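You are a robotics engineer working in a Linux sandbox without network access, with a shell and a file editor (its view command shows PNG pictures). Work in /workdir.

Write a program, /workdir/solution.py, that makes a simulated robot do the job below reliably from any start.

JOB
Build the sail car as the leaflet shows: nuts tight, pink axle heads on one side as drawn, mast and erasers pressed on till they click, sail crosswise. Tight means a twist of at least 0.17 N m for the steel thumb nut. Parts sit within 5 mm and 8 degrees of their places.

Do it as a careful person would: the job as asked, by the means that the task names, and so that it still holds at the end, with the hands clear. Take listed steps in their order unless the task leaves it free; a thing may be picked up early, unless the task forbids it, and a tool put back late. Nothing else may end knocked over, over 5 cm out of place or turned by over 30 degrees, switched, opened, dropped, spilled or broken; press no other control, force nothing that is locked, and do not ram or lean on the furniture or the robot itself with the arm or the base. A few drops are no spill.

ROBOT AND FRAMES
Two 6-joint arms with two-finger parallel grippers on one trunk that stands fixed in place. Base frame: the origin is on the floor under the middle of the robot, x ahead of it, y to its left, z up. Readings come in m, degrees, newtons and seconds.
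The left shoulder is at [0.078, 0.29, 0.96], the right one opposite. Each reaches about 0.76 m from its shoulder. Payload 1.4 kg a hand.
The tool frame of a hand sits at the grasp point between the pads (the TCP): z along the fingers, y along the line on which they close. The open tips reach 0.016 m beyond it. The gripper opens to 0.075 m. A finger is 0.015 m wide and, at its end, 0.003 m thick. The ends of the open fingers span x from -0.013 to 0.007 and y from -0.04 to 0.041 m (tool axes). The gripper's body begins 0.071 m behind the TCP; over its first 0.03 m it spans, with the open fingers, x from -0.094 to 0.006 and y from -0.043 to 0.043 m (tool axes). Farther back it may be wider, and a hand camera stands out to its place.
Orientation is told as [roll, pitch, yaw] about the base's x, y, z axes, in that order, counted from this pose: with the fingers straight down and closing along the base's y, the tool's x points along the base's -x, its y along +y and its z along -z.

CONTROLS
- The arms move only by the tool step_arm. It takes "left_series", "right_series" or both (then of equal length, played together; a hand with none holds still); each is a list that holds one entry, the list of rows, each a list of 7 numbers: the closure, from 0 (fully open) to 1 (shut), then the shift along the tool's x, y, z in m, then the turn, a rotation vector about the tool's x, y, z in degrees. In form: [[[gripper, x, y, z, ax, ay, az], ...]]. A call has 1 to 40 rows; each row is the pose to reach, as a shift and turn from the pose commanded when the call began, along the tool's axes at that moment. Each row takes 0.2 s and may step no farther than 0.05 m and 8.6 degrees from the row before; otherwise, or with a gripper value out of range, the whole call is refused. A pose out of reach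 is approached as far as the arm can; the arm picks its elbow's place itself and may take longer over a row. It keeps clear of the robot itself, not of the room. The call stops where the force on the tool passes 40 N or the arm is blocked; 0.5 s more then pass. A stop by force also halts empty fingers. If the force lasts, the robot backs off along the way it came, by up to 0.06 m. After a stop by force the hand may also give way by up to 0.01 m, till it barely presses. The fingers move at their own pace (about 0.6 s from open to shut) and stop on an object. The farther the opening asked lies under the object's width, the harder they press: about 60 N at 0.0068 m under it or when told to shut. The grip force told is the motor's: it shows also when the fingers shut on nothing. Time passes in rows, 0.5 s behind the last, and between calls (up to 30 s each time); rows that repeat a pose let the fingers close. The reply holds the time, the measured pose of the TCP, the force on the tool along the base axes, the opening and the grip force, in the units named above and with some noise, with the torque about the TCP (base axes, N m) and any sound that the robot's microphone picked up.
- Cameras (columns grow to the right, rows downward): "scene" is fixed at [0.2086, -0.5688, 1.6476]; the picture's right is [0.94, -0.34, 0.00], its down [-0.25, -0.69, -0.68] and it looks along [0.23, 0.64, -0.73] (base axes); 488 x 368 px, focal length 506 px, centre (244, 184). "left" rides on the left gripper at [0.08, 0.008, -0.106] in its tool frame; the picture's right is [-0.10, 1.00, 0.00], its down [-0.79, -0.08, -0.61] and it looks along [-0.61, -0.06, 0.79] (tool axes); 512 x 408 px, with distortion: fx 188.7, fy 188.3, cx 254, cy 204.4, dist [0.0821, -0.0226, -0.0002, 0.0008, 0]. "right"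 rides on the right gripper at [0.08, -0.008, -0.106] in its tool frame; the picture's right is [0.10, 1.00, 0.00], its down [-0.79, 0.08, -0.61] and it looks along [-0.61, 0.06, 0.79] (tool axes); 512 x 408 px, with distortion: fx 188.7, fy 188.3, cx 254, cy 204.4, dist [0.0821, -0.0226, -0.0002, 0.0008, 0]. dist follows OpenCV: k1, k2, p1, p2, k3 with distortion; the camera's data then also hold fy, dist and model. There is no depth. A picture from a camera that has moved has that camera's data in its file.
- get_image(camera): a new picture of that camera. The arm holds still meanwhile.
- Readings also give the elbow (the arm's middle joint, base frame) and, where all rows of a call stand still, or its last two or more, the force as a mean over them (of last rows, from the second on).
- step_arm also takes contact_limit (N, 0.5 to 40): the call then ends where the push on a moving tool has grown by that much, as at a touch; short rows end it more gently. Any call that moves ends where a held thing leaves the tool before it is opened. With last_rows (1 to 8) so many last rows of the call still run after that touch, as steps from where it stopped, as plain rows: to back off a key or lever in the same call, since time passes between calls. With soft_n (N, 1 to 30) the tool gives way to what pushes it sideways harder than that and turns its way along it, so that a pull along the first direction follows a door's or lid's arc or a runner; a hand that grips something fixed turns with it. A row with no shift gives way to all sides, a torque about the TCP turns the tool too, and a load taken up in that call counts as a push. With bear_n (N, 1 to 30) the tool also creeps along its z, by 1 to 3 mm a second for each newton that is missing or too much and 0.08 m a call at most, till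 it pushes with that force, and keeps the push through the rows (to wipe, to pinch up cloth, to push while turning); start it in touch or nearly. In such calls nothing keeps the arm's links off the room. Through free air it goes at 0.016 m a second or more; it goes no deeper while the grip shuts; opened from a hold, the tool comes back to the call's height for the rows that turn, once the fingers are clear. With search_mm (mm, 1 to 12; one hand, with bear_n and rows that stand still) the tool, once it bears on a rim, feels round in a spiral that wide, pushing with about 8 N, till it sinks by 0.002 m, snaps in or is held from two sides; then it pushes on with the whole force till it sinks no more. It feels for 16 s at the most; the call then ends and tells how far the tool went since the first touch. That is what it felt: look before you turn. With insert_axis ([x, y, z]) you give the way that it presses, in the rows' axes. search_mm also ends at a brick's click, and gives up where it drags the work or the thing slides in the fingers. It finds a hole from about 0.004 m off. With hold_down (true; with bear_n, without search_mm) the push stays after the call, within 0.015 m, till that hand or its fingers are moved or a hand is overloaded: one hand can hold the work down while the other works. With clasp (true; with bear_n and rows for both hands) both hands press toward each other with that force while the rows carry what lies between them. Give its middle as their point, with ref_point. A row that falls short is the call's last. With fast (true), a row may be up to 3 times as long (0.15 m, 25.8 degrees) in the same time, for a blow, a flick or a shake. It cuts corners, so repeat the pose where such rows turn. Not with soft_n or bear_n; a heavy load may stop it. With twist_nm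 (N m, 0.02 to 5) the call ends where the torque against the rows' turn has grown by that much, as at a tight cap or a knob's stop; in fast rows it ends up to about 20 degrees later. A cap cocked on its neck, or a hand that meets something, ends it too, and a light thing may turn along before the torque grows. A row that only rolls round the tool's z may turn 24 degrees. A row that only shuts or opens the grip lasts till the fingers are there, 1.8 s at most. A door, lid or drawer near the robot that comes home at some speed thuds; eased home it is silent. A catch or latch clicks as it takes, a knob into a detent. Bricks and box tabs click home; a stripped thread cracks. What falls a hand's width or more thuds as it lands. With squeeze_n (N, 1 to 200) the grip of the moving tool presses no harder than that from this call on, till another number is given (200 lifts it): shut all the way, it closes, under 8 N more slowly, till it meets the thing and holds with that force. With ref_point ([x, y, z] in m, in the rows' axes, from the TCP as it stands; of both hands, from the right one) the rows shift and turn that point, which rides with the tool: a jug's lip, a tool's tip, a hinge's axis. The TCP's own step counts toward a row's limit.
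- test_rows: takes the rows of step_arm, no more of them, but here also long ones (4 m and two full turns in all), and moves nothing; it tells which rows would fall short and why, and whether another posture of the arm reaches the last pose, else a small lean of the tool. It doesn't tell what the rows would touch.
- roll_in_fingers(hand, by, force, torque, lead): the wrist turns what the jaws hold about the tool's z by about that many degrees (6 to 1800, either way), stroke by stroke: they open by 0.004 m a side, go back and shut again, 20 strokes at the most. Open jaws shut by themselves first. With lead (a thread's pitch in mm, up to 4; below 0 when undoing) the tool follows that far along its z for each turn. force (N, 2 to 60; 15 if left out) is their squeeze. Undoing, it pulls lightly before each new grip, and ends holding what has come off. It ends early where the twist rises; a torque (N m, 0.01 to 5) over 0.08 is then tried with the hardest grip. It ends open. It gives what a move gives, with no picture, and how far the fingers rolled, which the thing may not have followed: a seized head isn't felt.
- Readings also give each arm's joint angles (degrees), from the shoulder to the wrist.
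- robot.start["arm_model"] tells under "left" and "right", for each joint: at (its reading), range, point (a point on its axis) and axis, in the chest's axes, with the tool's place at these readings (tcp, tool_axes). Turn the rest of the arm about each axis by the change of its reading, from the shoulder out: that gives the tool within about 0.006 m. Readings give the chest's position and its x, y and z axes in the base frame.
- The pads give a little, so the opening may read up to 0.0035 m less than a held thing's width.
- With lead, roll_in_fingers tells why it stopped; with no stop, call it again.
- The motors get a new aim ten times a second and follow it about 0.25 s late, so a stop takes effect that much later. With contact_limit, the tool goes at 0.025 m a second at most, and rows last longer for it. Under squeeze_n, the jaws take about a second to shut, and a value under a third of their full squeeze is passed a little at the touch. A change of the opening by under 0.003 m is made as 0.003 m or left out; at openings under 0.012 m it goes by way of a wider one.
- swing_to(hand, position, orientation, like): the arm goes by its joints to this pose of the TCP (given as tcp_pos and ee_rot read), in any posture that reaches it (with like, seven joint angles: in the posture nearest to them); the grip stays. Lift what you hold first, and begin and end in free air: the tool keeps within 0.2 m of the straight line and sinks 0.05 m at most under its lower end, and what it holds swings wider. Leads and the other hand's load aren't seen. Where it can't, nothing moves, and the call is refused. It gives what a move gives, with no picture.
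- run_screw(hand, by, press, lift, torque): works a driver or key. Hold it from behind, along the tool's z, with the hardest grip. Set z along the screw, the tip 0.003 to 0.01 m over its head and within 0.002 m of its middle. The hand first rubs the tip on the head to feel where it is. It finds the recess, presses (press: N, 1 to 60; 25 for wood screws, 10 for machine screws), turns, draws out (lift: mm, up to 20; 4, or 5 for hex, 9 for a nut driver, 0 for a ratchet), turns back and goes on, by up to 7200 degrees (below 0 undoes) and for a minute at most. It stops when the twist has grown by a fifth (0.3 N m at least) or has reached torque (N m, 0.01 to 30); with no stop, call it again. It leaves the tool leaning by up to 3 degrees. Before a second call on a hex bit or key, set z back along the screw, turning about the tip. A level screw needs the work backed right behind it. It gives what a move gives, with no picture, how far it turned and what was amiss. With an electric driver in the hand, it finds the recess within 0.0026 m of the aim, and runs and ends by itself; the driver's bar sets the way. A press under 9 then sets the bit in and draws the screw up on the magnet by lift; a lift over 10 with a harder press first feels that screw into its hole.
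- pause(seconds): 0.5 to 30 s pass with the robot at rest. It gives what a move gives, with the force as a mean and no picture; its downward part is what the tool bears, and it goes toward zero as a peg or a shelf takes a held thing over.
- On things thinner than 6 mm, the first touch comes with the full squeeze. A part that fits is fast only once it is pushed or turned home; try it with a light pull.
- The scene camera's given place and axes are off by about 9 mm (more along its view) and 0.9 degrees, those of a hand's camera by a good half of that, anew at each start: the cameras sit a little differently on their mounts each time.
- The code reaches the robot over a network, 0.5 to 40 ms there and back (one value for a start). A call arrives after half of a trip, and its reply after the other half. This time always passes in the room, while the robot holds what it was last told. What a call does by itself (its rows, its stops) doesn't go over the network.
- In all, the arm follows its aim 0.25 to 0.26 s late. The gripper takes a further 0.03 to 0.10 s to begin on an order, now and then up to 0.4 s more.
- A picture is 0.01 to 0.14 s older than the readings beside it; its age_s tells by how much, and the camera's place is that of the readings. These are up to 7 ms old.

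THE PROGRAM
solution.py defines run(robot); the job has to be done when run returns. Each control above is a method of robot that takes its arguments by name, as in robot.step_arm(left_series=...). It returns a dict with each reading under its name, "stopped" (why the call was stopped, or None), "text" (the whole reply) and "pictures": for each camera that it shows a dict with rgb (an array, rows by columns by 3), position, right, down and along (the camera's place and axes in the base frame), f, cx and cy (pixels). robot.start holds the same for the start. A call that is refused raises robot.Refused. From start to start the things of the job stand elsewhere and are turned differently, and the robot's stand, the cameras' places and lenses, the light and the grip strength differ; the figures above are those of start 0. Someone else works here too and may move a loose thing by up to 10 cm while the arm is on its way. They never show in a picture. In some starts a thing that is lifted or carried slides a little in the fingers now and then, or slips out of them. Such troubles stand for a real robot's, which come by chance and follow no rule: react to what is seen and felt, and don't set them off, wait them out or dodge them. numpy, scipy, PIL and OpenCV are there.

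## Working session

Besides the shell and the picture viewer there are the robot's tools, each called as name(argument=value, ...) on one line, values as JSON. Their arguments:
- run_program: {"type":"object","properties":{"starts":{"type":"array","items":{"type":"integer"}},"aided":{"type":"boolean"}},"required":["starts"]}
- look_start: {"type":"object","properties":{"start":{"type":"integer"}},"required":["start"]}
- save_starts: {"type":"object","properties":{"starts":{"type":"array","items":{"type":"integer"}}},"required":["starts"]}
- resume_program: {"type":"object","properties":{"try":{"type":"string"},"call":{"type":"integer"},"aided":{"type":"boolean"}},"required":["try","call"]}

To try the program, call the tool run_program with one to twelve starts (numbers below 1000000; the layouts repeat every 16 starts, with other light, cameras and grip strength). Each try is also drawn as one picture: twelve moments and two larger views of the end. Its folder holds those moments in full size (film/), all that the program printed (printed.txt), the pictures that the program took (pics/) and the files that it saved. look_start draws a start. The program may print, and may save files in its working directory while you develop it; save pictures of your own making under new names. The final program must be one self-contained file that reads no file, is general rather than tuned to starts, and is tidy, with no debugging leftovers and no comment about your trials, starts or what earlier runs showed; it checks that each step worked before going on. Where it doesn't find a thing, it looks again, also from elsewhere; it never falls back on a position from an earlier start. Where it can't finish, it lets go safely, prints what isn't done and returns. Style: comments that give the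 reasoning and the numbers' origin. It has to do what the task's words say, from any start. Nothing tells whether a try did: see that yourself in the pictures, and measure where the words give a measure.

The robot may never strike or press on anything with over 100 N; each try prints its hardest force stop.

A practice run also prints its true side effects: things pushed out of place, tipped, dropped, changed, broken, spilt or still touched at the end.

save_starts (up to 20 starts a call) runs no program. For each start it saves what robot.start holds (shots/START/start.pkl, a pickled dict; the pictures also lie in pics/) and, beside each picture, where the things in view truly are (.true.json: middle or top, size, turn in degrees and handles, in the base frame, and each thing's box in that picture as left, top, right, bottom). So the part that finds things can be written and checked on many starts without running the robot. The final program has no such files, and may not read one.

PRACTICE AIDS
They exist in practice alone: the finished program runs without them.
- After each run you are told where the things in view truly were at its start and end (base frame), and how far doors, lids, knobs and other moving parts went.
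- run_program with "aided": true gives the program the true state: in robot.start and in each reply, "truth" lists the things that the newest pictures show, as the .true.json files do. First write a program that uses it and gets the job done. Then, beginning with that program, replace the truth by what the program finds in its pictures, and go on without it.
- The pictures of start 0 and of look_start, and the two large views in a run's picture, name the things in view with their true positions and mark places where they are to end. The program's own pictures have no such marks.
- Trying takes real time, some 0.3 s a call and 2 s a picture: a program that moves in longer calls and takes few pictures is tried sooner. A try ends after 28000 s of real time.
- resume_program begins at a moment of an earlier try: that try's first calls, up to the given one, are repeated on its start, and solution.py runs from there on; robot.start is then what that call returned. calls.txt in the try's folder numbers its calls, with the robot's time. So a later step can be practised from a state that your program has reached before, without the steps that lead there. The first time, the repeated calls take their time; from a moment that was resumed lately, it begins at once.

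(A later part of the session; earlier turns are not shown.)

run_program(starts=[97,98,99,101,102,103,104,105,106,107,109,110], aided=true)

```text
start 97: the program ran to its end; ended at 979 s after 587 calls; force stops 0; side effects: none; picture: runs/026_start97/film.png
truly, at the start (base frame, m): yellow axle pencil middle [0.378, 0.285, 0.768], turned -13.0 degrees; blue car wheel middle [0.498, 0.235, 0.776], turned 0.0 degrees; blue car wheel middle [0.473, -0.145, 0.776], turned 0.0 degrees; yellow axle pencil middle [0.618, 0.285, 0.768], turned -13.0 degrees; blue car wheel middle [0.498, 0.315, 0.776], turned 0.0 degrees; blue car wheel middle [0.473, -0.225, 0.776], turned 0.0 degrees; green car deck middle [0.383, -0.21, 0.763], turned 0.0 degrees; striped card sail middle [0.618, -0.23, 0.788], turned -90.0 degrees; white hub eraser middle [0.548, -0.145, 0.759], turned 90.0 degrees; white hub eraser middle [0.548, -0.225, 0.759], turned 90.0 degrees; steel thumb nut middle [0.373, 0.15, 0.758], turned 90.0 degrees; steel thumb nut middle [0.375, 0.105, 0.758], turned -63.0 degrees; purple mast pencil middle [0.618, -0.125, 0.832], turned -90.0 degrees; orange mast eraser middle [0.538, 0.119, 0.759], turned -24.0 degrees; car chassis middle [0.515, 0.045, 0.784], turned -90.0 degrees; sail car kit board middle [0.498, 0.045, 0.759], turned -90.0 degrees
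truly, at the end (base frame, m): blue car wheel middle [0.557, 0.091, 0.777], turned 0.0 degrees; blue car wheel middle [0.557, -0.003, 0.776], turned 0.0 degrees; blue car wheel middle [0.44, 0.091, 0.776], turned 0.0 degrees; blue car wheel middle [0.441, -0.003, 0.777], turned 0.0 degrees; green car deck middle [0.499, 0.046, 0.787], turned -90.0 degrees; striped card sail middle [0.602, 0.044, 0.866], turned -91.0 degrees; white hub eraser middle [0.556, -0.035, 0.777], turned 0.0 degrees; white hub eraser middle [0.441, -0.033, 0.777], turned 1.0 degrees; steel thumb nut middle [0.526, 0.045, 0.798], turned 37.0 degrees; steel thumb nut middle [0.47, 0.045, 0.798], turned 15.0 degrees; purple mast pencil middle [0.601, 0.044, 0.849], turned -140.0 degrees; orange mast eraser middle [0.601, 0.044, 0.923], turned -151.0 degrees; car chassis middle [0.516, 0.045, 0.784], turned -90.0 degrees; sail car kit board middle [0.498, 0.045, 0.759], turned -90.0 degrees
The sail car is built.

start 98: the program ran to its end; ended at 1056 s after 642 calls; force stops 0; side effects: none; picture: runs/026_start98/film.png
truly, at the start (base frame, m): yellow axle pencil middle [0.378, 0.335, 0.768], turned -13.0 degrees; blue car wheel middle [0.498, 0.285, 0.776], turned 0.0 degrees; blue car wheel middle [0.473, -0.095, 0.776], turned 0.0 degrees; yellow axle pencil middle [0.618, 0.335, 0.768], turned -13.0 degrees; blue car wheel middle [0.498, 0.365, 0.776], turned 0.0 degrees; blue car wheel middle [0.473, -0.175, 0.776], turned 0.0 degrees; green car deck middle [0.383, -0.16, 0.763], turned 0.0 degrees; striped card sail middle [0.618, -0.18, 0.788], turned -90.0 degrees; white hub eraser middle [0.548, -0.095, 0.759], turned 90.0 degrees; white hub eraser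 middle [0.548, -0.175, 0.759], turned 90.0 degrees; steel thumb nut middle [0.36, 0.063, 0.758], turned 178.0 degrees; steel thumb nut middle [0.338, 0.016, 0.75], turned -29.0 degrees; purple mast pencil middle [0.618, -0.075, 0.832], turned -90.0 degrees; orange mast eraser middle [0.551, 0.016, 0.759], turned 65.0 degrees; car chassis middle [0.515, 0.095, 0.784], turned -90.0 degrees; sail car kit board middle [0.498, 0.095, 0.759], turned -90.0 degrees
truly, at the end (base frame, m): yellow axle pencil middle [0.44, 0.088, 0.777], turned 0.0 degrees; blue car wheel middle [0.556, 0.142, 0.776], turned 0.0 degrees; blue car wheel middle [0.557, 0.047, 0.776], turned 0.0 degrees; yellow axle pencil middle [0.556, 0.088, 0.777], turned 62.0 degrees; blue car wheel middle [0.44, 0.142, 0.776], turned 0.0 degrees; blue car wheel middle [0.44, 0.047, 0.776], turned 0.0 degrees; green car deck middle [0.498, 0.096, 0.787], turned 90.0 degrees; striped card sail middle [0.602, 0.096, 0.866], turned -91.0 degrees; white hub eraser middle [0.557, 0.016, 0.777], turned 0.0 degrees; white hub eraser middle [0.44, 0.015, 0.777], turned 0.0 degrees; steel thumb nut middle [0.47, 0.095, 0.798], turned 86.0 degrees; steel thumb nut middle [0.526, 0.095, 0.798], turned 67.0 degrees; purple mast pencil middle [0.601, 0.096, 0.849], turned -131.0 degrees; orange mast eraser middle [0.601, 0.096, 0.923], turned 119.0 degrees; car chassis middle [0.515, 0.095, 0.784], turned -90.0 degrees; sail car kit board middle [0.498, 0.095, 0.759], turned -90.0 degrees
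At the deck: something holds the left hand up.
The sail car is built.

start 99: the program ran to its end; ended at 957 s after 576 calls; force stops 0; side effects: none; picture: runs/026_start99/film.png
truly, at the start (base frame, m): yellow axle pencil middle [0.378, 0.335, 0.768], turned -12.0 degrees; blue car wheel middle [0.498, 0.285, 0.776], turned 0.0 degrees; blue car wheel middle [0.473, -0.095, 0.776], turned 0.0 degrees; yellow axle pencil middle [0.618, 0.335, 0.768], turned -12.0 degrees; blue car wheel middle [0.498, 0.365, 0.776], turned 0.0 degrees; blue car wheel middle [0.473, -0.175, 0.776], turned 0.0 degrees; green car deck middle [0.383, -0.16, 0.763], turned 0.0 degrees; striped card sail middle [0.618, -0.18, 0.788], turned -90.0 degrees; white hub eraser middle [0.548, -0.095, 0.759], turned 90.0 degrees; white hub eraser middle [0.548, -0.175, 0.759], turned 90.0 degrees; steel thumb nut middle [0.369, 0.095, 0.758], turned -169.0 degrees; steel thumb nut middle [0.377, 0.154, 0.758], turned 43.0 degrees; purple mast pencil middle [0.618, -0.075, 0.832], turned -90.0 degrees; orange mast eraser middle [0.548, -0.017, 0.759], turned -29.0 degrees; car chassis middle [0.515, 0.095, 0.784], turned -90.0 degrees; sail car kit board middle [0.498, 0.095, 0.759], turned -90.0 degrees
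truly, at the end (base frame, m): blue car wheel middle [0.556, 0.142, 0.776], turned 0.0 degrees; blue car wheel middle [0.557, 0.049, 0.776], turned 1.0 degrees; blue car wheel middle [0.44, 0.142, 0.776], turned 1.0 degrees; blue car wheel middle [0.442, 0.048, 0.776], turned 1.0 degrees; green car deck middle [0.498, 0.095, 0.787], turned 90.0 degrees; striped card sail middle [0.602, 0.096, 0.866], turned -91.0 degrees; white hub eraser middle [0.557, 0.016, 0.777], turned 6.0 degrees; white hub eraser middle [0.442, 0.016, 0.777], turned 1.0 degrees; steel thumb nut middle [0.47, 0.095, 0.798], turned -72.0 degrees; steel thumb nut middle [0.526, 0.095, 0.798], turned -1.0 degrees; purple mast pencil middle [0.601, 0.096, 0.849], turned -130.0 degrees; orange mast eraser middle [0.601, 0.096, 0.923], turned 155.0 degrees; car chassis middle [0.516, 0.095, 0.784], turned -89.0 degrees; sail car kit board middle [0.498, 0.095, 0.759], turned -90.0 degrees
The sail car is built.

start 101: the program ran to its end; ended at 1079 s after 636 calls; force stops 0; side effects: none; picture: runs/026_start101/film.png
truly, at the start (base frame, m): yellow axle pencil middle [0.328, 0.285, 0.768], turned -13.0 degrees; blue car wheel middle [0.448, 0.235, 0.776], turned 0.0 degrees; blue car wheel middle [0.423, -0.145, 0.776], turned 0.0 degrees; yellow axle pencil middle [0.568, 0.285, 0.768], turned -13.0 degrees; blue car wheel middle [0.448, 0.315, 0.776], turned 0.0 degrees; blue car wheel middle [0.423, -0.225, 0.776], turned 0.0 degrees; green car deck middle [0.333, -0.21, 0.763], turned 0.0 degrees; striped card sail middle [0.568, -0.23, 0.788], turned -90.0 degrees; white hub eraser middle [0.498, -0.145, 0.759], turned 90.0 degrees; white hub eraser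 middle [0.498, -0.225, 0.759], turned 90.0 degrees; steel thumb nut middle [0.289, 0.142, 0.751], turned -139.0 degrees; steel thumb nut middle [0.303, -0.071, 0.758], turned -99.0 degrees; purple mast pencil middle [0.568, -0.125, 0.832], turned -90.0 degrees; orange mast eraser middle [0.361, -0.028, 0.759], turned 3.0 degrees
truly, at the end (base frame, m): yellow axle pencil middle [0.39, 0.041, 0.777], turned 0.0 degrees; blue car wheel middle [0.507, 0.091, 0.776], turned 180.0 degrees; blue car wheel middle [0.506, -0.003, 0.776], turned -1.0 degrees; yellow axle pencil middle [0.506, 0.038, 0.777], turned 13.0 degrees; blue car wheel middle [0.39, 0.092, 0.776], turned 33.0 degrees; blue car wheel middle [0.39, -0.002, 0.776], turned 0.0 degrees; green car deck middle [0.449, 0.046, 0.787], turned -91.0 degrees; striped card sail middle [0.552, 0.043, 0.866], turned -91.0 degrees; white hub eraser middle [0.505, -0.035, 0.777], turned -1.0 degrees; white hub eraser middle [0.39, -0.032, 0.777], turned 0.0 degrees; steel thumb nut middle [0.476, 0.045, 0.798], turned -142.0 degrees; steel thumb nut middle [0.42, 0.045, 0.798], turned -89.0 degrees; purple mast pencil middle [0.551, 0.043, 0.849], turned -100.0 degrees; orange mast eraser middle [0.551, 0.043, 0.923], turned 169.0 degrees; car chassis middle [0.466, 0.045, 0.784], turned -91.0 degrees; sail car kit board middle [0.448, 0.045, 0.759], turned -90.0 degrees
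At the front nut: stopped in row 7 (right hand): the held thing left the tool; the commanded pose is now the measured one.
At the left front wheel: stopped in row 5 (left hand): the held thing left the tool; the commanded pose is now the measured one.
At the rear axle: the axle has not stayed in its place.
The sail car is built.

start 102: the program ran to its end; ended at 846 s after 509 calls; force stops 0; side effects: none; picture: runs/026_start102/film.png
truly, at the start (base frame, m): yellow axle pencil middle [0.328, 0.335, 0.768], turned -13.0 degrees; blue car wheel middle [0.448, 0.285, 0.776], turned 0.0 degrees; blue car wheel middle [0.423, -0.095, 0.776], turned 0.0 degrees; yellow axle pencil middle [0.568, 0.335, 0.768], turned -13.0 degrees; blue car wheel middle [0.448, 0.365, 0.776], turned 0.0 degrees; blue car wheel middle [0.423, -0.175, 0.776], turned 0.0 degrees; green car deck middle [0.333, -0.16, 0.763], turned 0.0 degrees; striped card sail middle [0.568, -0.18, 0.788], turned -90.0 degrees; white hub eraser middle [0.498, -0.095, 0.759], turned 90.0 degrees; white hub eraser middle [0.498, -0.175, 0.759], turned 90.0 degrees; steel thumb nut middle [0.317, 0.128, 0.758], turned 128.0 degrees; steel thumb nut middle [0.289, 0.064, 0.749], turned 180.0 degrees; purple mast pencil middle [0.568, -0.075, 0.832], turned -90.0 degrees; orange mast eraser middle [0.523, 0.215, 0.759], turned 20.0 degrees; car chassis middle [0.465, 0.095, 0.784], turned -90.0 degrees; sail car kit board middle [0.448, 0.095, 0.759], turned -90.0 degrees
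truly, at the end (base frame, m): yellow axle pencil middle [0.39, 0.089, 0.777], turned 0.0 degrees; blue car wheel middle [0.507, 0.141, 0.777], turned -1.0 degrees; blue car wheel middle [0.506, 0.048, 0.776], turned -1.0 degrees; yellow axle pencil middle [0.506, 0.089, 0.777], turned -1.0 degrees; blue car wheel middle [0.39, 0.142, 0.776], turned -180.0 degrees; blue car wheel middle [0.39, 0.047, 0.776], turned 0.0 degrees; green car deck middle [0.447, 0.095, 0.787], turned 90.0 degrees; striped card sail middle [0.552, 0.094, 0.866], turned -91.0 degrees; white hub eraser middle [0.505, 0.016, 0.777], turned -1.0 degrees; white hub eraser middle [0.39, 0.016, 0.777], turned 0.0 degrees; steel thumb nut middle [0.42, 0.095, 0.798], turned 100.0 degrees; steel thumb nut middle [0.476, 0.095, 0.798], turned 12.0 degrees; purple mast pencil middle [0.551, 0.095, 0.849], turned -40.0 degrees; orange mast eraser middle [0.551, 0.095, 0.923], turned 119.0 degrees; car chassis middle [0.466, 0.095, 0.784], turned -90.0 degrees; sail car kit board middle [0.448, 0.095, 0.759], turned -90.0 degrees
The sail car is built.

start 103: the program ran to its end; ended at 994 s after 579 calls; force stops 0; side effects: none; picture: runs/026_start103/film.png
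truly, at the start (base frame, m): yellow axle pencil middle [0.378, 0.285, 0.768], turned -12.0 degrees; blue car wheel middle [0.498, 0.235, 0.776], turned 0.0 degrees; blue car wheel middle [0.473, -0.145, 0.776], turned 0.0 degrees; yellow axle pencil middle [0.618, 0.285, 0.768], turned -12.0 degrees; blue car wheel middle [0.498, 0.315, 0.776], turned 0.0 degrees; blue car wheel middle [0.473, -0.225, 0.776], turned 0.0 degrees; green car deck middle [0.383, -0.21, 0.763], turned 0.0 degrees; striped card sail middle [0.618, -0.23, 0.788], turned -90.0 degrees; white hub eraser middle [0.548, -0.145, 0.759], turned 90.0 degrees; white hub eraser middle [0.548, -0.225, 0.759], turned 90.0 degrees; steel thumb nut middle [0.369, 0.068, 0.758], turned -1.0 degrees; steel thumb nut middle [0.374, 0.01, 0.758], turned -46.0 degrees; purple mast pencil middle [0.618, -0.125, 0.832], turned -90.0 degrees; orange mast eraser middle [0.45, -0.041, 0.759], turned 162.0 degrees; car chassis middle [0.515, 0.045, 0.784], turned -90.0 degrees; sail car kit board middle [0.498, 0.045, 0.759], turned -90.0 degrees
truly, at the end (base frame, m): blue car wheel middle [0.555, 0.092, 0.776], turned 0.0 degrees; blue car wheel middle [0.556, -0.002, 0.776], turned 1.0 degrees; blue car wheel middle [0.44, 0.091, 0.776], turned 0.0 degrees; blue car wheel middle [0.44, -0.003, 0.776], turned 0.0 degrees; green car deck middle [0.498, 0.046, 0.787], turned -90.0 degrees; striped card sail middle [0.601, 0.046, 0.866], turned -90.0 degrees; white hub eraser middle [0.556, -0.034, 0.777], turned 1.0 degrees; white hub eraser middle [0.44, -0.033, 0.777], turned -180.0 degrees; steel thumb nut middle [0.526, 0.045, 0.798], turned -14.0 degrees; steel thumb nut middle [0.47, 0.045, 0.798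], turned -159.0 degrees; purple mast pencil middle [0.601, 0.046, 0.849], turned -140.0 degrees; orange mast eraser middle [0.601, 0.046, 0.923], turned 120.0 degrees; car chassis middle [0.515, 0.045, 0.784], turned -90.0 degrees; sail car kit board middle [0.498, 0.045, 0.759], turned -90.0 degrees
The sail car is built.

start 104: the program ran to its end; ended at 952 s after 564 calls; force stops 0; side effects: none; picture: runs/026_start104/film.png
truly, at the start (base frame, m): yellow axle pencil middle [0.328, 0.235, 0.768], turned -12.0 degrees; blue car wheel middle [0.448, 0.185, 0.776], turned 0.0 degrees; blue car wheel middle [0.423, -0.195, 0.776], turned 0.0 degrees; yellow axle pencil middle [0.568, 0.235, 0.768], turned -12.0 degrees; blue car wheel middle [0.448, 0.265, 0.776], turned 0.0 degrees; blue car wheel middle [0.423, -0.275, 0.776], turned 0.0 degrees; green car deck middle [0.333, -0.26, 0.763], turned 0.0 degrees; striped card sail middle [0.568, -0.28, 0.788], turned -90.0 degrees; white hub eraser middle [0.498, -0.195, 0.759], turned 90.0 degrees; white hub eraser middle [0.498, -0.275, 0.759], turned 90.0 degrees; steel thumb nut middle [0.303, 0.077, 0.758], turned 132.0 degrees; steel thumb nut middle [0.323, -0.12, 0.758], turned 90.0 degrees; purple mast pencil middle [0.568, -0.175, 0.832], turned -90.0 degrees; orange mast eraser middle [0.546, 0.074, 0.759], turned 158.0 degrees; car chassis middle [0.466, -0.005, 0.784], turned -90.0 degrees; sail car kit board middle [0.448, -0.005, 0.759], turned -90.0 degrees
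truly, at the end (base frame, m): blue car wheel middle [0.506, 0.041, 0.776], turned 0.0 degrees; blue car wheel middle [0.506, -0.052, 0.776], turned 0.0 degrees; blue car wheel middle [0.391, 0.042, 0.776], turned -1.0 degrees; blue car wheel middle [0.389, -0.052, 0.776], turned 179.0 degrees; green car deck middle [0.449, -0.004, 0.787], turned -90.0 degrees; striped card sail middle [0.552, -0.005, 0.866], turned -91.0 degrees; white hub eraser middle [0.505, -0.085, 0.777], turned 0.0 degrees; white hub eraser middle [0.389, -0.083, 0.777], turned 0.0 degrees; steel thumb nut middle [0.42, -0.005, 0.798], turned 39.0 degrees; steel thumb nut middle [0.476, -0.005, 0.798], turned 139.0 degrees; purple mast pencil middle [0.551, -0.005, 0.849], turned -71.0 degrees; orange mast eraser middle [0.551, -0.005, 0.923], turned 167.0 degrees; car chassis middle [0.466, -0.005, 0.784], turned -90.0 degrees; sail car kit board middle [0.448, -0.005, 0.759], turned -90.0 degrees
The sail car is built.

start 105: the program ran to its end; ended at 930 s after 569 calls; force stops 0; side effects: none; picture: runs/026_start105/film.png
truly, at the start (base frame, m): yellow axle pencil middle [0.378, 0.285, 0.768], turned -13.0 degrees; blue car wheel middle [0.498, 0.235, 0.776], turned 0.0 degrees; blue car wheel middle [0.473, -0.145, 0.776], turned 0.0 degrees; yellow axle pencil middle [0.618, 0.285, 0.768], turned -13.0 degrees; blue car wheel middle [0.498, 0.315, 0.776], turned 0.0 degrees; blue car wheel middle [0.473, -0.225, 0.776], turned 0.0 degrees; green car deck middle [0.383, -0.21, 0.763], turned 0.0 degrees; striped card sail middle [0.618, -0.23, 0.788], turned -90.0 degrees; white hub eraser middle [0.548, -0.145, 0.759], turned 90.0 degrees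; white hub eraser middle [0.548, -0.225, 0.759], turned 90.0 degrees; steel thumb nut middle [0.361, 0.129, 0.758], turned -85.0 degrees; steel thumb nut middle [0.373, 0.01, 0.758], turned 128.0 degrees; purple mast pencil middle [0.618, -0.125, 0.832], turned -90.0 degrees; orange mast eraser middle [0.643, -0.022, 0.759], turned 156.0 degrees; car chassis middle [0.515, 0.045, 0.784], turned -90.0 degrees; sail car kit board middle [0.498, 0.045, 0.759], turned -90.0 degrees
truly, at the end (base frame, m): blue car wheel middle [0.556, 0.092, 0.776], turned 0.0 degrees; blue car wheel middle [0.556, -0.003, 0.776], turned -1.0 degrees; blue car wheel middle [0.439, 0.093, 0.776], turned -180.0 degrees; blue car wheel middle [0.44, -0.003, 0.776], turned 0.0 degrees; green car deck middle [0.499, 0.045, 0.787], turned -90.0 degrees; striped card sail middle [0.602, 0.045, 0.866], turned -91.0 degrees; white hub eraser middle [0.556, -0.034, 0.777], turned 0.0 degrees; white hub eraser middle [0.44, -0.032, 0.777], turned -180.0 degrees; steel thumb nut middle [0.526, 0.045, 0.798], turned -132.0 degrees; steel thumb nut middle [0.47, 0.045, 0.798], turned 14.0 degrees; purple mast pencil middle [0.601, 0.045, 0.849], turned -140.0 degrees; orange mast eraser middle [0.601, 0.045, 0.923], turned 108.0 degrees; car chassis middle [0.515, 0.045, 0.784], turned -90.0 degrees; sail car kit board middle [0.498, 0.045, 0.759], turned -90.0 degrees
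At the front axle: something holds the right hand up.
The sail car is built.

start 106: the program ran to its end; ended at 993 s after 603 calls; force stops 0; side effects: none; picture: runs/026_start106/film.png
truly, at the start (base frame, m): yellow axle pencil middle [0.378, 0.285, 0.768], turned -13.0 degrees; blue car wheel middle [0.498, 0.235, 0.776], turned 0.0 degrees; blue car wheel middle [0.473, -0.145, 0.776], turned 0.0 degrees; yellow axle pencil middle [0.618, 0.285, 0.768], turned -13.0 degrees; blue car wheel middle [0.498, 0.315, 0.776], turned 0.0 degrees; blue car wheel middle [0.473, -0.225, 0.776], turned 0.0 degrees; green car deck middle [0.383, -0.21, 0.763], turned 0.0 degrees; striped card sail middle [0.618, -0.23, 0.788], turned -90.0 degrees; white hub eraser middle [0.548, -0.145, 0.759], turned 90.0 degrees; white hub eraser middle [0.548, -0.225, 0.759], turned 90.0 degrees; steel thumb nut middle [0.373, 0.15, 0.758], turned 90.0 degrees; steel thumb nut middle [0.36, 0.045, 0.758], turned -147.0 degrees; purple mast pencil middle [0.618, -0.125, 0.832], turned -90.0 degrees; orange mast eraser middle [0.573, 0.122, 0.759], turned -32.0 degrees; car chassis middle [0.515, 0.045, 0.784], turned -90.0 degrees; sail car kit board middle [0.498, 0.045, 0.759], turned -90.0 degrees
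truly, at the end (base frame, m): blue car wheel middle [0.556, 0.092, 0.776], turned 0.0 degrees; blue car wheel middle [0.556, -0.003, 0.776], turned 0.0 degrees; blue car wheel middle [0.439, 0.091, 0.776], turned -179.0 degrees; blue car wheel middle [0.441, -0.003, 0.776], turned 0.0 degrees; green car deck middle [0.498, 0.046, 0.787], turned -89.0 degrees; striped card sail middle [0.602, 0.046, 0.866], turned -91.0 degrees; white hub eraser middle [0.556, -0.033, 0.777], turned 0.0 degrees; white hub eraser middle [0.441, -0.033, 0.777], turned 1.0 degrees; steel thumb nut middle [0.526, 0.046, 0.798], turned 70.0 degrees; steel thumb nut middle [0.47, 0.045, 0.798], turned -70.0 degrees; purple mast pencil middle [0.601, 0.046, 0.849], turned -140.0 degrees; orange mast eraser middle [0.601, 0.046, 0.923], turned -160.0 degrees; car chassis middle [0.515, 0.045, 0.784], turned -89.0 degrees; sail car kit board middle [0.498, 0.045, 0.759], turned -90.0 degrees
At the deck: stopped in row 6 (right hand): the held thing left the tool; the commanded pose is now the measured one.
At the sail: something holds the right hand up.
The sail car is built.

start 107: the program ran to its end; ended at 1017 s after 609 calls; force stops 0; side effects: none; picture: runs/026_start107/film.png
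truly, at the start (base frame, m): yellow axle pencil middle [0.378, 0.235, 0.768], turned -12.0 degrees; blue car wheel middle [0.498, 0.185, 0.776], turned 0.0 degrees; blue car wheel middle [0.473, -0.195, 0.776], turned 0.0 degrees; yellow axle pencil middle [0.618, 0.235, 0.768], turned -12.0 degrees; blue car wheel middle [0.498, 0.265, 0.776], turned 0.0 degrees; blue car wheel middle [0.473, -0.275, 0.776], turned 0.0 degrees; green car deck middle [0.383, -0.26, 0.763], turned 0.0 degrees; striped card sail middle [0.618, -0.28, 0.788], turned -90.0 degrees; white hub eraser middle [0.548, -0.195, 0.759], turned 90.0 degrees; white hub eraser middle [0.548, -0.275, 0.759], turned 90.0 degrees; steel thumb nut middle [0.362, 0.02, 0.758], turned -104.0 degrees; steel thumb nut middle [0.373, -0.12, 0.758], turned 90.0 degrees; purple mast pencil middle [0.618, -0.175, 0.832], turned -90.0 degrees; orange mast eraser middle [0.521, -0.07, 0.759], turned -7.0 degrees; car chassis middle [0.516, -0.005, 0.784], turned -90.0 degrees; sail car kit board middle [0.498, -0.005, 0.759], turned -90.0 degrees
truly, at the end (base frame, m): yellow axle pencil middle [0.44, -0.011, 0.777], turned 0.0 degrees; blue car wheel middle [0.557, 0.042, 0.776], turned 0.0 degrees; blue car wheel middle [0.557, -0.052, 0.776], turned 0.0 degrees; yellow axle pencil middle [0.557, -0.012, 0.777], turned 62.0 degrees; blue car wheel middle [0.44, 0.041, 0.776], turned 0.0 degrees; blue car wheel middle [0.44, -0.053, 0.776], turned 180.0 degrees; green car deck middle [0.498, -0.004, 0.787], turned -90.0 degrees; striped card sail middle [0.602, -0.005, 0.866], turned 89.0 degrees; white hub eraser middle [0.557, -0.085, 0.777], turned 0.0 degrees; white hub eraser middle [0.44,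 -0.083, 0.777], turned 180.0 degrees; steel thumb nut middle [0.47, -0.005, 0.798], turned -138.0 degrees; steel thumb nut middle [0.526, -0.005, 0.798], turned 96.0 degrees; purple mast pencil middle [0.601, -0.004, 0.849], turned -51.0 degrees; orange mast eraser middle [0.601, -0.004, 0.923], turned -100.0 degrees; car chassis middle [0.516, -0.005, 0.784], turned -90.0 degrees; sail car kit board middle [0.498, -0.005, 0.759], turned -90.0 degrees
At the rear nut: stopped in row 5 (right hand): the held thing left the tool; the commanded pose is now the measured one.
At the rear nut: stopped in row 6 (left hand): the held thing left the tool; the commanded pose is now the measured one.
At the rear hub eraser: something holds the right hand up.
The sail car is built.

start 109: the program ran to its end; ended at 1031 s after 622 calls; force stops 0; side effects: none; picture: runs/026_start109/film.png
truly, at the start (base frame, m): yellow axle pencil middle [0.328, 0.335, 0.768], turned -13.0 degrees; blue car wheel middle [0.448, 0.285, 0.776], turned 0.0 degrees; blue car wheel middle [0.423, -0.095, 0.776], turned 0.0 degrees; yellow axle pencil middle [0.568, 0.335, 0.768], turned -13.0 degrees; blue car wheel middle [0.448, 0.365, 0.776], turned 0.0 degrees; blue car wheel middle [0.423, -0.175, 0.776], turned 0.0 degrees; green car deck middle [0.333, -0.16, 0.763], turned 0.0 degrees; striped card sail middle [0.568, -0.18, 0.788], turned -90.0 degrees; white hub eraser middle [0.498, -0.095, 0.759], turned 90.0 degrees; white hub eraser middle [0.498, -0.175, 0.759], turned 90.0 degrees; steel thumb nut middle [0.301, 0.022, 0.758], turned -169.0 degrees; steel thumb nut middle [0.267, 0.119, 0.747], turned -119.0 degrees; purple mast pencil middle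 [0.568, -0.075, 0.832], turned -90.0 degrees; orange mast eraser middle [0.611, 0.068, 0.754], turned 14.0 degrees; car chassis middle [0.465, 0.095, 0.784], turned -90.0 degrees; sail car kit board middle [0.448, 0.095, 0.759], turned -90.0 degrees
truly, at the end (base frame, m): yellow axle pencil middle [0.39, 0.089, 0.777], turned 0.0 degrees; blue car wheel middle [0.507, 0.141, 0.776], turned 34.0 degrees; blue car wheel middle [0.505, 0.048, 0.776], turned -1.0 degrees; yellow axle pencil middle [0.506, 0.087, 0.777], turned 179.0 degrees; blue car wheel middle [0.39, 0.142, 0.776], turned 0.0 degrees; blue car wheel middle [0.39, 0.048, 0.776], turned 0.0 degrees; green car deck middle [0.449, 0.094, 0.787], turned 90.0 degrees; striped card sail middle [0.552, 0.094, 0.866], turned -91.0 degrees; white hub eraser middle [0.505, 0.014, 0.777], turned -1.0 degrees; white hub eraser middle [0.39, 0.017, 0.777], turned 180.0 degrees; steel thumb nut middle [0.42, 0.095, 0.798], turned -172.0 degrees; steel thumb nut middle [0.476, 0.095, 0.798], turned 19.0 degrees; purple mast pencil middle [0.551, 0.094, 0.849], turned -40.0 degrees; orange mast eraser middle [0.551, 0.094, 0.923], turned 129.0 degrees; car chassis middle [0.466, 0.095, 0.784], turned -90.0 degrees; sail car kit board middle [0.448, 0.095, 0.759], turned -90.0 degrees
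The sail car is built.

start 110: the program ran to its end; ended at 921 s after 552 calls; force stops 0; side effects: none; picture: runs/026_start110/film.png
truly, at the start (base frame, m): yellow axle pencil middle [0.328, 0.385, 0.768], turned -13.0 degrees; blue car wheel middle [0.448, 0.335, 0.776], turned 0.0 degrees; blue car wheel middle [0.423, -0.045, 0.776], turned 0.0 degrees; yellow axle pencil middle [0.568, 0.385, 0.768], turned -13.0 degrees; blue car wheel middle [0.448, 0.415, 0.776], turned 0.0 degrees; blue car wheel middle [0.423, -0.125, 0.776], turned 0.0 degrees; green car deck middle [0.333, -0.11, 0.763], turned 0.0 degrees; striped card sail middle [0.568, -0.13, 0.788], turned -90.0 degrees; white hub eraser middle [0.498, -0.045, 0.759], turned 90.0 degrees; white hub eraser middle [0.498, -0.125, 0.759], turned 90.0 degrees; steel thumb nut middle [0.289, 0.176, 0.751], turned -90.0 degrees; steel thumb nut middle [0.325, 0.085, 0.758], turned 7.0 degrees; purple mast pencil middle [0.568, -0.025, 0.832], turned -90.0 degrees; orange mast eraser middle [0.333, 0.141, 0.759], turned 121.0 degrees; car chassis middle [0.465, 0.145, 0.784], turned -90.0 degrees; sail car kit board middle [0.448, 0.145, 0.759], turned -90.0 degrees
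truly, at the end (base frame, m): yellow axle pencil middle [0.39, 0.137, 0.777], turned 0.0 degrees; blue car wheel middle [0.506, 0.191, 0.776], turned 0.0 degrees; blue car wheel middle [0.505, 0.098, 0.777], turned 179.0 degrees; yellow axle pencil middle [0.506, 0.138, 0.777], turned -1.0 degrees; blue car wheel middle [0.39, 0.191, 0.776], turned 0.0 degrees; blue car wheel middle [0.39, 0.098, 0.776], turned 180.0 degrees; green car deck middle [0.448, 0.145, 0.787], turned 90.0 degrees; striped card sail middle [0.552, 0.145, 0.866], turned -91.0 degrees; white hub eraser middle [0.505, 0.065, 0.777], turned -1.0 degrees; white hub eraser middle [0.39, 0.065, 0.777], turned 178.0 degrees; steel thumb nut middle [0.476, 0.145, 0.798], turned 109.0 degrees; steel thumb nut middle [0.42, 0.145, 0.798], turned 0.0 degrees; purple mast pencil middle [0.551, 0.145, 0.849], turned -81.0 degrees; orange mast eraser middle [0.551, 0.145, 0.923], turned 103.0 degrees; car chassis middle [0.465, 0.145, 0.784], turned -90.0 degrees; sail car kit board middle [0.448, 0.145, 0.759], turned -90.0 degrees
The sail car is built.
```

View /workdir/runs/026_start101/film.png

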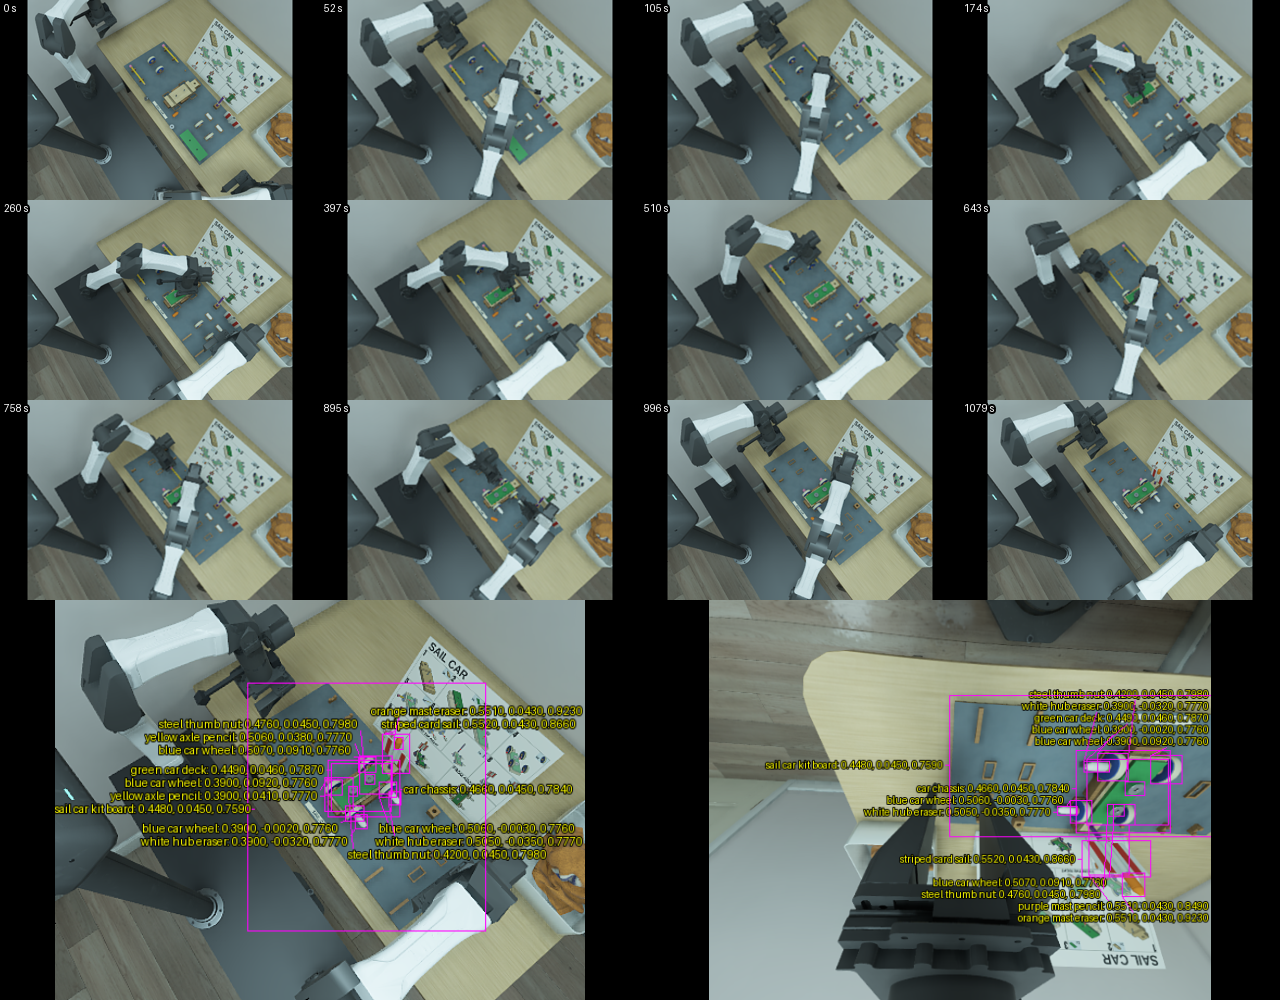

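```bash
cd /workdir
cat dev/show.sh; for s in 98 101 105 106 107; do echo "== $s"; grep -n "!!!" runs/026_start$s/dbg.txt | cut -c1-220; done
```

```text
#!/bin/bash
# usage: show.sh run_start from-pattern lines [width]
awk -v p="$2" '$0 ~ p {f=1} f' /workdir/runs/$1/dbg.txt | sed -E 's/ x\[[^]]*\]//g; s/^(#[0-9]+) t[0-9]+ c[0-9]+ /\1 /; s/  +/ /g; s/\[ /[/g; s/ lag.*//; s/ n[0-9]+//g' | head -$3 | cut -c1-${4:-200}
== 98
20:#27 t46 c12 !!! Trouble something holds the left hand up home_in<g<take<g<carry<bring
35:#50 t80 c16 !!! NoWay no place from which the right hand sees it watch<check_hold<enter<fit_deck<attempt<go
56:#81 t128 c22 !!! NoWay no place from which the right hand sees it watch<check_hold<hook_in<fit_nut<attempt<go
57:#81 t128 c23 !!! NoWay no place from which the right hand sees it watch<check_hold<hook_in<fit_nut<attempt<go
58:#81 t128 c25 !!! NoWay no place from which the right hand sees it watch<check_hold<hook_in<fit_nut<attempt<go
111:#145 t270 c31 !!! NoWay no place from which the right hand sees it watch<check_hold<bring<hook_in<fit_nut<attempt
112:#145 t270 c33 !!! NoWay no place from which the right hand sees it watch<check_hold<bring<hook_in<fit_nut<attempt
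== 101
6:#5 t12 c6 !!! NoWay no place from which the right hand sees it watch<survey<attempt<go<build<run
116:#139 t283 c32 !!! Slip stopped in row 7 (right hand): the held thing left the tool; the commanded pose is now the measured one send<follow<travel<carry<bring<hook_in
196:#243 t482 c42 !!! Slip stopped in row 5 (left hand): the held thing left the tool; the commanded pose is now the measured one send<follow<travel<carry<bring<fit_wheel
313:#375 t676 c69 !!! Trouble the axle has not stayed in its place confirm<fit_axle<attempt<go<build<run
530:#614 t1045 c93 !!! NoWay no place from which the left hand sees it watch<check_hold<bring<approach<fit_cap<attempt
== 105
133:#162 t340 c21 !!! Slip stopped in row 8 (left hand): the held thing left the tool; the commanded pose is now the measured one send<sweep<g<run_down<screw_down<fit_nut
275:#334 t573 c39 !!! Trouble something holds the right hand up home_in<g<take<g<regrip<fit_axle
== 106
23:#24 t47 c12 !!! Slip stopped in row 6 (right hand): the held thing left the tool; the commanded pose is now the measured one send<follow<glide<carry<bring<approach
58:#72 t133 c31 !!! NoWay no place from which the right hand sees it watch<check_hold<hook_in<fit_nut<attempt<go
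92:#114 t240 c33 !!! Slip stopped in row 10 (left hand): the held thing left the tool; the commanded pose is now the measured one send<sweep<g<run_down<screw_down<fit_nut
447:#527 t877 c67 !!! Trouble something holds the right hand up home_in<g<enter<fit_sail<attempt<go
== 107
39:#49 t87 c15 !!! Slip stopped in row 5 (right hand): the held thing left the tool; the commanded pose is now the measured one send<follow<travel<carry<bring<hook_in
53:#66 t114 c18 !!! Slip stopped in row 6 (left hand): the held thing left the tool; the commanded pose is now the measured one send<follow<glide<carry<bring<hook_in
162:#189 t395 c27 !!! Slip stopped in row 9 (left hand): the held thing left the tool; the commanded pose is now the measured one send<sweep<g<run_down<screw_down<fit_nut
349:#420 t724 c50 !!! Trouble something holds the right hand up home_in<g<take<g<carry<bring
```

```bash
cd /workdir; dev/show.sh 026_start98 "STEP 1 " 36 230; echo; echo ======; dev/show.sh 026_start105 "^#33[0-9]" 14 230
```

```text
#9 === STEP 1 the deck go 0
#11 L3 l 0.80
#11 hunt nut True 0.91 [-159.7 -78.4 -1.1] [-0.53 -0.05 0.85] True
#13 L4 l 0.83
#13 hunt nut True 0.92 [-138.1 -31.8 7. ] [0. -0. 1.] True
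#15 L5 l 0.70
#15 hunt mast eraser True 1.12 [52.7 -79. 8.3] [0.41 0.91 -0. ] True
#15 TAKE deck left cost 5.4 z src [-0. -0.42 -0.91] dst [0.42 0. -0.91] at [0. 0. 36.] g [-5.6 0. 14.5] q [27. 42. 89. 26. 100. 29.]
#17 L6 l 0.74 | deck 0.71/0.71 t0.93 p[-114.7 -255.5 12.1] z[0. 0. 1.] E[0 -1 0]
#17 L7 l 0.75 | deck 0.69/0.00 t0.93 p[-114.7 -255.5 12.1] z[0. 0. 1.] E[0 -1 0]
#22 home [0. -0.2 -1.1] [-0.1 0.2 -0.2]
#27 !!! Trouble something holds the left hand up home_in<g<take<g<carry<bring
#28 TRUTH deck [-115 -255 12] y0.0 t0
#28 === STEP 1 the deck go 1
#30 grip left 75.0 gap 74.9
#32 TAKE deck left cost 11.7 z src [-0. -0.5 -0.87] dst [0.5 0. -0.87] at [0. 0. 36.] g [-6.9 0. 13.9] q [28. 39. 96. 18. 103. 29.]
#34 L8 l 0.75 | deck 0.71/0.71 t0.87 p[-114.7 -255.4 12.1] z[0. 0. 1.] E[0 0 0]
#34 L9 l 0.75 | deck 0.71/0.00 t0.87 p[-114.7 -255.4 12.1] z[0. 0. 1.] E[0 0 0]
#38 home [-0.2 0.4 -1.4] [0. 0. 0.1]
#39 home [0.1 0.4 0.3] [0. 0.1 -0.1]
#40 grip left 0 25 gap 55.0
#43 L10 l 0.73 | deck 0.81/0.81 t0.89 p[-1.2 0.4 59.8] z[0.01 0. 1. ] E[-1 0 1] | chassis 0.81/0.81 t0.88 p[0.1 0. 0. ] z[0. 0. 1.] E[1 0 0]
#47 home [-0.2 0.5 -0.2] [0.2 0. 0. ]
#48 short l 20.0 [1.4 -1.5 20. ] [-0.3 -0.4 -0.1]
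#50 L11 l 0.73 | deck 0.73/0.73 t0.89 p[-1.2 1.5 57.3] z[0.01 -0.01 1. ] E[-1 1 0]
#50 L12 l 0.73 | deck 0.74/0.00 t0.89 p[-1.2 1.5 57.3] z[0.01 -0.01 1. ] E[-1 1 0]
#50 !!! NoWay no place from which the right hand sees it watch<check_hold<enter<fit_deck<attempt<go
#53 L13 l 0.74 r 0.83 | deck 0.84/0.84 t0.88 p[-0.4 1.6 57.3] z[0.01 -0.01 1. ] E[0 1 0]
#55 home [0. -0.1 -1.6] [0. 0.1 -0.1]
#56 short l 12.5 [-1.1 -0.1 12.5] [0. 0.2 0.1]
#56 short l 12.5 [-1.1 -0.1 12.5] [0. 0.2 0.1]
#57 short l 0.3 [-0.3 -0.2 0.3] [0.1 0.1 0. ]
#58 TRUTH deck [1 0 37] y90.0 t0
#60 grip left 74.0 gap 73.9
#62 L14 l 0.74 | deck 0.96/0.96 t0.97 p[-0.1 0.6 35.8] z[0. 0. 1.] E[0 0 0]
#63 TRUTH deck [0 1 36] y90.0 t0

======
#334 !!! Trouble something holds the right hand up home_in<g<take<g<regrip<fit_axle
#335 TRUTH pencil [-58 -1 26] y145.0 t90 | wheel [60 46 26] y0.0 t90 | wheel [60 -47 26] y-3.0 t89 | pencil [58 151 27] y-176.0 t89 | wheel [-56 47 26] y180.0 t90 | wheel [-59 -48 26] y-1.0 t90
#335 === STEP 10 the front axle go 1
#337 L62 l 0.77 | axle 0.62/0.62 t0.51 p[57.2 231.2 25.6] z[0. -1. 0.08] E[0 1 6]
#337 L63 l 0.77 | axle 0.64/0.00 t0.51 p[57.2 231.2 25.6] z[0. -1. 0.08] E[0 1 6]
#342 L64 l 0.79 | axle 0.74/0.74 t0.72 p[56.8 232.5 22. ] z[0.01 -1. -0.04] E[-1 0 2] | chassis 0.28/0.00 t0.70 p[0.1 0.1 0. ] z[0. 0. 1.] E[0 0 0]
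#342 L65 l 0.79 | axle 0.69/0.00 t0.72 p[56.8 232.5 22. ] z[0.01 -1. -0.04] E[-1 0 2]
#342 TAKE wheel right cost 1.7 z src [0.49 0. -0.87] dst [0.49 0. -0.87] at [58.5 -46.3 26.1] g [1. 29.5 0. ] q [34. 60. 56. 38. 104. 31.]
#344 L66 r 0.78 | wheel 0.52/0.52 t0.80 p[58.7 -47.2 26.4] z[0.01 -1. -0.01] E[-1 1 1]
#344 L67 r 0.79 | wheel 0.59/0.00 t0.80 p[58.7 -47.2 26.4] z[0.01 -1. -0.01] E[-1 1 1]
#347 home [0.6 0.6 -1.1] [0.1 -0.1 0.2]
#352 home [-0.7 1.6 -1. ] [-0.1 0.2 0.1]
#353 grip right 0 20 gap 13.8
#354 grip right 17.0 gap 18.4
```

```bash
cd /workdir; cat src/f_move.py
```

```text
# ---------------------------------------------------------------------------------------------
# Moving among the things.
# ---------------------------------------------------------------------------------------------

class Moving:
    """The two arms, the things on the table, and the ways to move the one among the other."""

    def __init__(self, robot):
        self.robot, self.random = robot, np.random.default_rng(1)
        self.left, self.right = self.arms = Arm('left', robot.start), Arm('right', robot.start)
        self.board, self.table, self.shelf, self.chassis = make_board(), make_table(), make_shelf(), make_chassis()
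        self.deck, self.mast, self.sail = make_deck(), make_mast(), make_sail()
        self.nuts = [make_nut(), make_nut()]
        self.wheels = [make_wheel(x, y) for x, y in WHEEL_STORES]
        self.axles = [make_axle(x) for x in AXLE_STORES]
        self.hubs = [make_eraser('hub eraser', WHITE, along((x, y + 18.2, 8.3), -Y)) for x, y in HUB_STORES]
        self.cap = make_eraser('mast eraser', ORANGE, None)
        self.parts = [self.deck, *self.nuts, *self.wheels, *self.axles, *self.hubs, self.mast, self.sail, self.cap]

    def other(self, arm):
        return self.right if arm is self.left else self.left

    def holder(self, part):
        return next((arm for arm in self.arms if arm.load is part), None)

    def standing(self, but=()):
        """The things whose places are known and that no hand holds."""
        loads = [arm.load for arm in self.arms]
        things = [self.board, self.table, self.shelf, self.chassis] + [p for p in self.parts if p.known]
        self.shelf.T = self.right.flaws.base
        return [thing for thing in things if thing not in loads and thing not in but]

    def everything(self):
        return self.standing() + self.left.things + self.right.things

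    def call(self, control, **arguments):
        try:
            reply = getattr(self.robot, control)(**arguments)
        except self.robot.Refused as reason:
            raise NoWay(str(reason))
        sounds = ' '.join(line for line in reply['text'].splitlines() if line.startswith('heard'))
        for arm in self.arms:
            arm.take(reply)
            if arm.engaged and arm.load in [*self.hubs, self.mast, self.cap] and ('snap' in sounds or 'click' in sounds):
                arm.load.fast = True
        return reply

    def anchor(self, arm):
        """Rows count from the pose last told, which no reading gives; swing_to tells the arm a known one."""
        arm.adrift = True
        for _ in range(2):
            aim = arm.q
            rot = Rotation.from_matrix(arm.read[:3, :3] @ DOWN).as_euler('xyz', degrees=True)
            try:
                self.call('swing_to', hand=arm.name, position=list(arm.read[:3, 3] / 1000), orientation=list(rot))
                arm.adrift = False
                break
            except NoWay:
                # It doesn't set out from the edge of what the robot allows, so the aim is first led back by rows.
                self.call('step_arm', **{arm.name + '_series': [arm.rows(arm.paced([arm.aim, aim]))]})
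            finally:
                arm.aim = aim

    def send(self, series, **options):
        """Plays each arm's joint aims, a row each."""
        limit = 3 if options.get('fast') else 1
        for arm, aims in series.items():
            series[arm] = []
            for a, b in zip([arm.aim] + aims, aims):
                step = offset(chain(a, arm.side)[2], chain(b, arm.side)[2])
                n = 1 + int(max(np.linalg.norm(step[:3]) / 48, np.linalg.norm(step[3:]) / 8.3) / limit)
                series[arm] += list(np.linspace(a, b, n + (n > 1) + 1)[1:])
        length = max(map(len, series.values()))
        for first in range(0, length, 40):
            part = {arm: (aims + aims[-1:] * length)[first:min(first + 40, length)] for arm, aims in series.items()}
            reply = self.call('step_arm', **{arm.name + '_series': [arm.rows(aims)] for arm, aims in part.items()}, **options)
            stopped, short = reply['stopped'], re.search(r'out of reach.*?row (\d+)', reply['text'])
            for arm, aims in part.items():
                arm.aim = arm.q if stopped else ([arm.aim] + aims)[int(short[1]) - 1 if short else -1]
                if stopped or short:
                    self.anchor(arm)
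            if stopped or short:
                raise (Slip if 'left the tool' in (stopped or '') else Trouble)(stopped or 'a pose was out of reach')

    def grip(self, arm, opening, squeeze=None):
        arm.opening = opening
        self.send({arm: [arm.aim]}, **({'squeeze_n': float(squeeze)} if squeeze else {}))

    def follow(self, arm, corners, pace, free=True, push=None):
        """Takes the joints through these readings. Each aim leads by the joint's friction and droop, and for the load's push."""
        leads = [FRICTION * np.clip((b - a) / 0.2, -1, 1) for a, b in zip([arm.q] + corners, corners)]
        aims = [q + lead + arm.droop for q, lead in zip(corners, leads)]
        if push is not None:
            aims = [aim + arm.strain(q, push, arm.hold[:3, 3]) for aim, q in zip(aims, corners)]
        self.send({arm: arm.paced([arm.aim] + aims, pace, min(8, pace / 3)) + aims[-1:] * STILL})
        if free:
            arm.droop = arm.droop + 0.3 * np.clip(corners[-1] - arm.q, -1, 1)

    def glide(self, arm, T, pace=14.0, free=True, push=None):
        """Moves the tool in a straight line. free: nothing is going to be touched."""
        step = offset(arm.T, T)
        n = 1 + int(np.linalg.norm(step[:3]) / 25 + np.linalg.norm(step[3:]) / 8)
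        self.follow(arm, [arm.flaws.joints(between(arm.T, T, (i + 1) / n)) for i in range(n)], pace, free, push)

    def home_in(self, arm, T, at, tolerance, slack=None, tries=5):
        """
        The joints stick and slip, so a move ends a mm or two off. This corrects the aims till the tool's point
        `at` is within the tolerance of where pose T has it; along the direction `slack` it may be 2.5 times that.
        """
        care = np.eye(3) if slack is None else np.eye(3) - 0.6 * np.outer(slack, slack)
        for left in range(tries, -1, -1):
            miss, tilt = care @ (apply(T, at) - apply(arm.T, at)), turn_of(T @ inv(arm.T))
            if not left and np.linalg.norm(miss) > tolerance + 4:
                raise Trouble('something holds the %s hand up' % arm.name)
            if not left or np.linalg.norm(miss) < tolerance and np.linalg.norm(tilt) < 1.5:
                return
            R = arm.flaws.base[:3, :3]
            J = block_diag(care @ R, 0.7 * R) @ jacobian(arm.flaws.bent(arm.q), arm.side, at)
            step = np.linalg.solve(J.T @ J + 0.5 * np.eye(6), J.T @ np.r_[miss, 0.7 * tilt])
            bound = 2.5 * FRICTION + np.abs(step)
            aim = arm.q + arm.droop + np.clip(arm.aim + 0.9 * step - arm.q - arm.droop, -bound, bound)
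            self.send({arm: [aim] * (1 + STILL)})

    def room(self, arm, q, within, alone=False):
        """How far the arm with its load would be from everything else at these joint readings."""
        own = arm.show(q, None, max(arm.gap, arm.opening))
        gap = clearance(own, self.standing(), within)
        if not alone:
            # The robot may refuse to bring the arms within 35 mm of each other, so that gap counts for less.
            other = self.other(arm)
            gap = min(gap, clearance(own, other.things, within), 0.4 * clearance(arm.body, other.body, within / 0.4))
        arm.show()
        return gap

    def passable(self, arm, a, b, ends):
        """Whether the joints' straight way from a to b is clear: by 18 mm, or less near the trip's tight ends."""
        length, share = np.abs(b - a) @ [9, 9, 8, 4.5, 4, 2.2] / 1.6 + 1e-6, 0.0      # about the mm that the hand goes
        while share < 1:
            q = a + share * (b - a)
            p = chain(q, arm.side)[2][:3, 3]
            need = min([18] + [gap + 0.12 * np.linalg.norm(p - end) for end, gap in ends])
            gap = self.room(arm, q, need + 30)
            if gap < need:
                return False
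            share += max(8, gap - need / 2) / length
        return True

    def route(self, arm, start, goal):
        """The joint readings on the shortest clear way to the goal, over stops on high or, failing those, at random."""
        ends = [(chain(q, arm.side)[2][:3, 3], 0.6 * self.room(arm, q, 30) - 1.5) for q in (start, goal)]
        # Leaning the upper arm back lifts the hand; bending the elbow with it draws the hand in as well.
        lifts = [np.array([0, -back, bend, -bend / 2, 0, 0]) for back, bend in ((4, 0), (10, 0), (20, 5), (25, 25))]
        fresh = [PARKED] + [q + lift for q in (start, goal, (start + goal) / 2) for lift in lifts]
        fresh += [arm.flaws.joints(shifted(arm.flaws.pose(q), rise * Z)) for q in (start, goal) for rise in (40, 110)]
        stops, tried = [start, goal], {}
        for scatter in (5, 10, 15, 20):
            stops += [q for q in fresh if (q > LOWEST + 2).all() and (q < HIGHEST - 2).all() and self.room(arm, q, 10) >= 10]
            lengths = 4 + np.abs(np.array(stops)[:, None] - stops) @ [1, 1, 1, 0.5, 0.5, 0.5]
            while len(tried) < 40 * scatter:
                for (i, j), clear in tried.items():
                    lengths[i, j] = lengths[j, i] = lengths[i, j] if clear else np.inf
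                onward, way = dijkstra(lengths, indices=1, return_predecessors=True)[1], [0]
                if onward[0] < 0:
                    break
                while way[-1] != 1:
                    way.append(onward[way[-1]])
                for i, j in sorted(zip(way, way[1:]), key=lambda leg: lengths[leg]):
                    if (i, j) not in tried:
                        tried[i, j] = self.passable(arm, stops[i], stops[j], ends)
                    if not tried[i, j]:
                        break
                else:
                    return [stops[i] for i in way[1:]]
            fresh = [q + scatter * self.random.normal(size=6) * [0.7, 0.7, 1, 2, 2, 2] for q in (start, goal) for _ in range(25)]
        raise NoWay('no free way for the %s hand' % arm.name)

    def travel(self, arm, goal):
        """Takes the arm round the things to a tool pose or to joint readings."""
        self.follow(arm, self.route(arm, arm.q, arm.flaws.joints(goal) if goal.ndim == 2 else goal), 45)
        if arm.adrift:
            self.anchor(arm)

    def park(self, arm):
        if np.abs(arm.q - PARKED).max() > 5 and not arm.load:
            self.travel(arm, PARKED)
```

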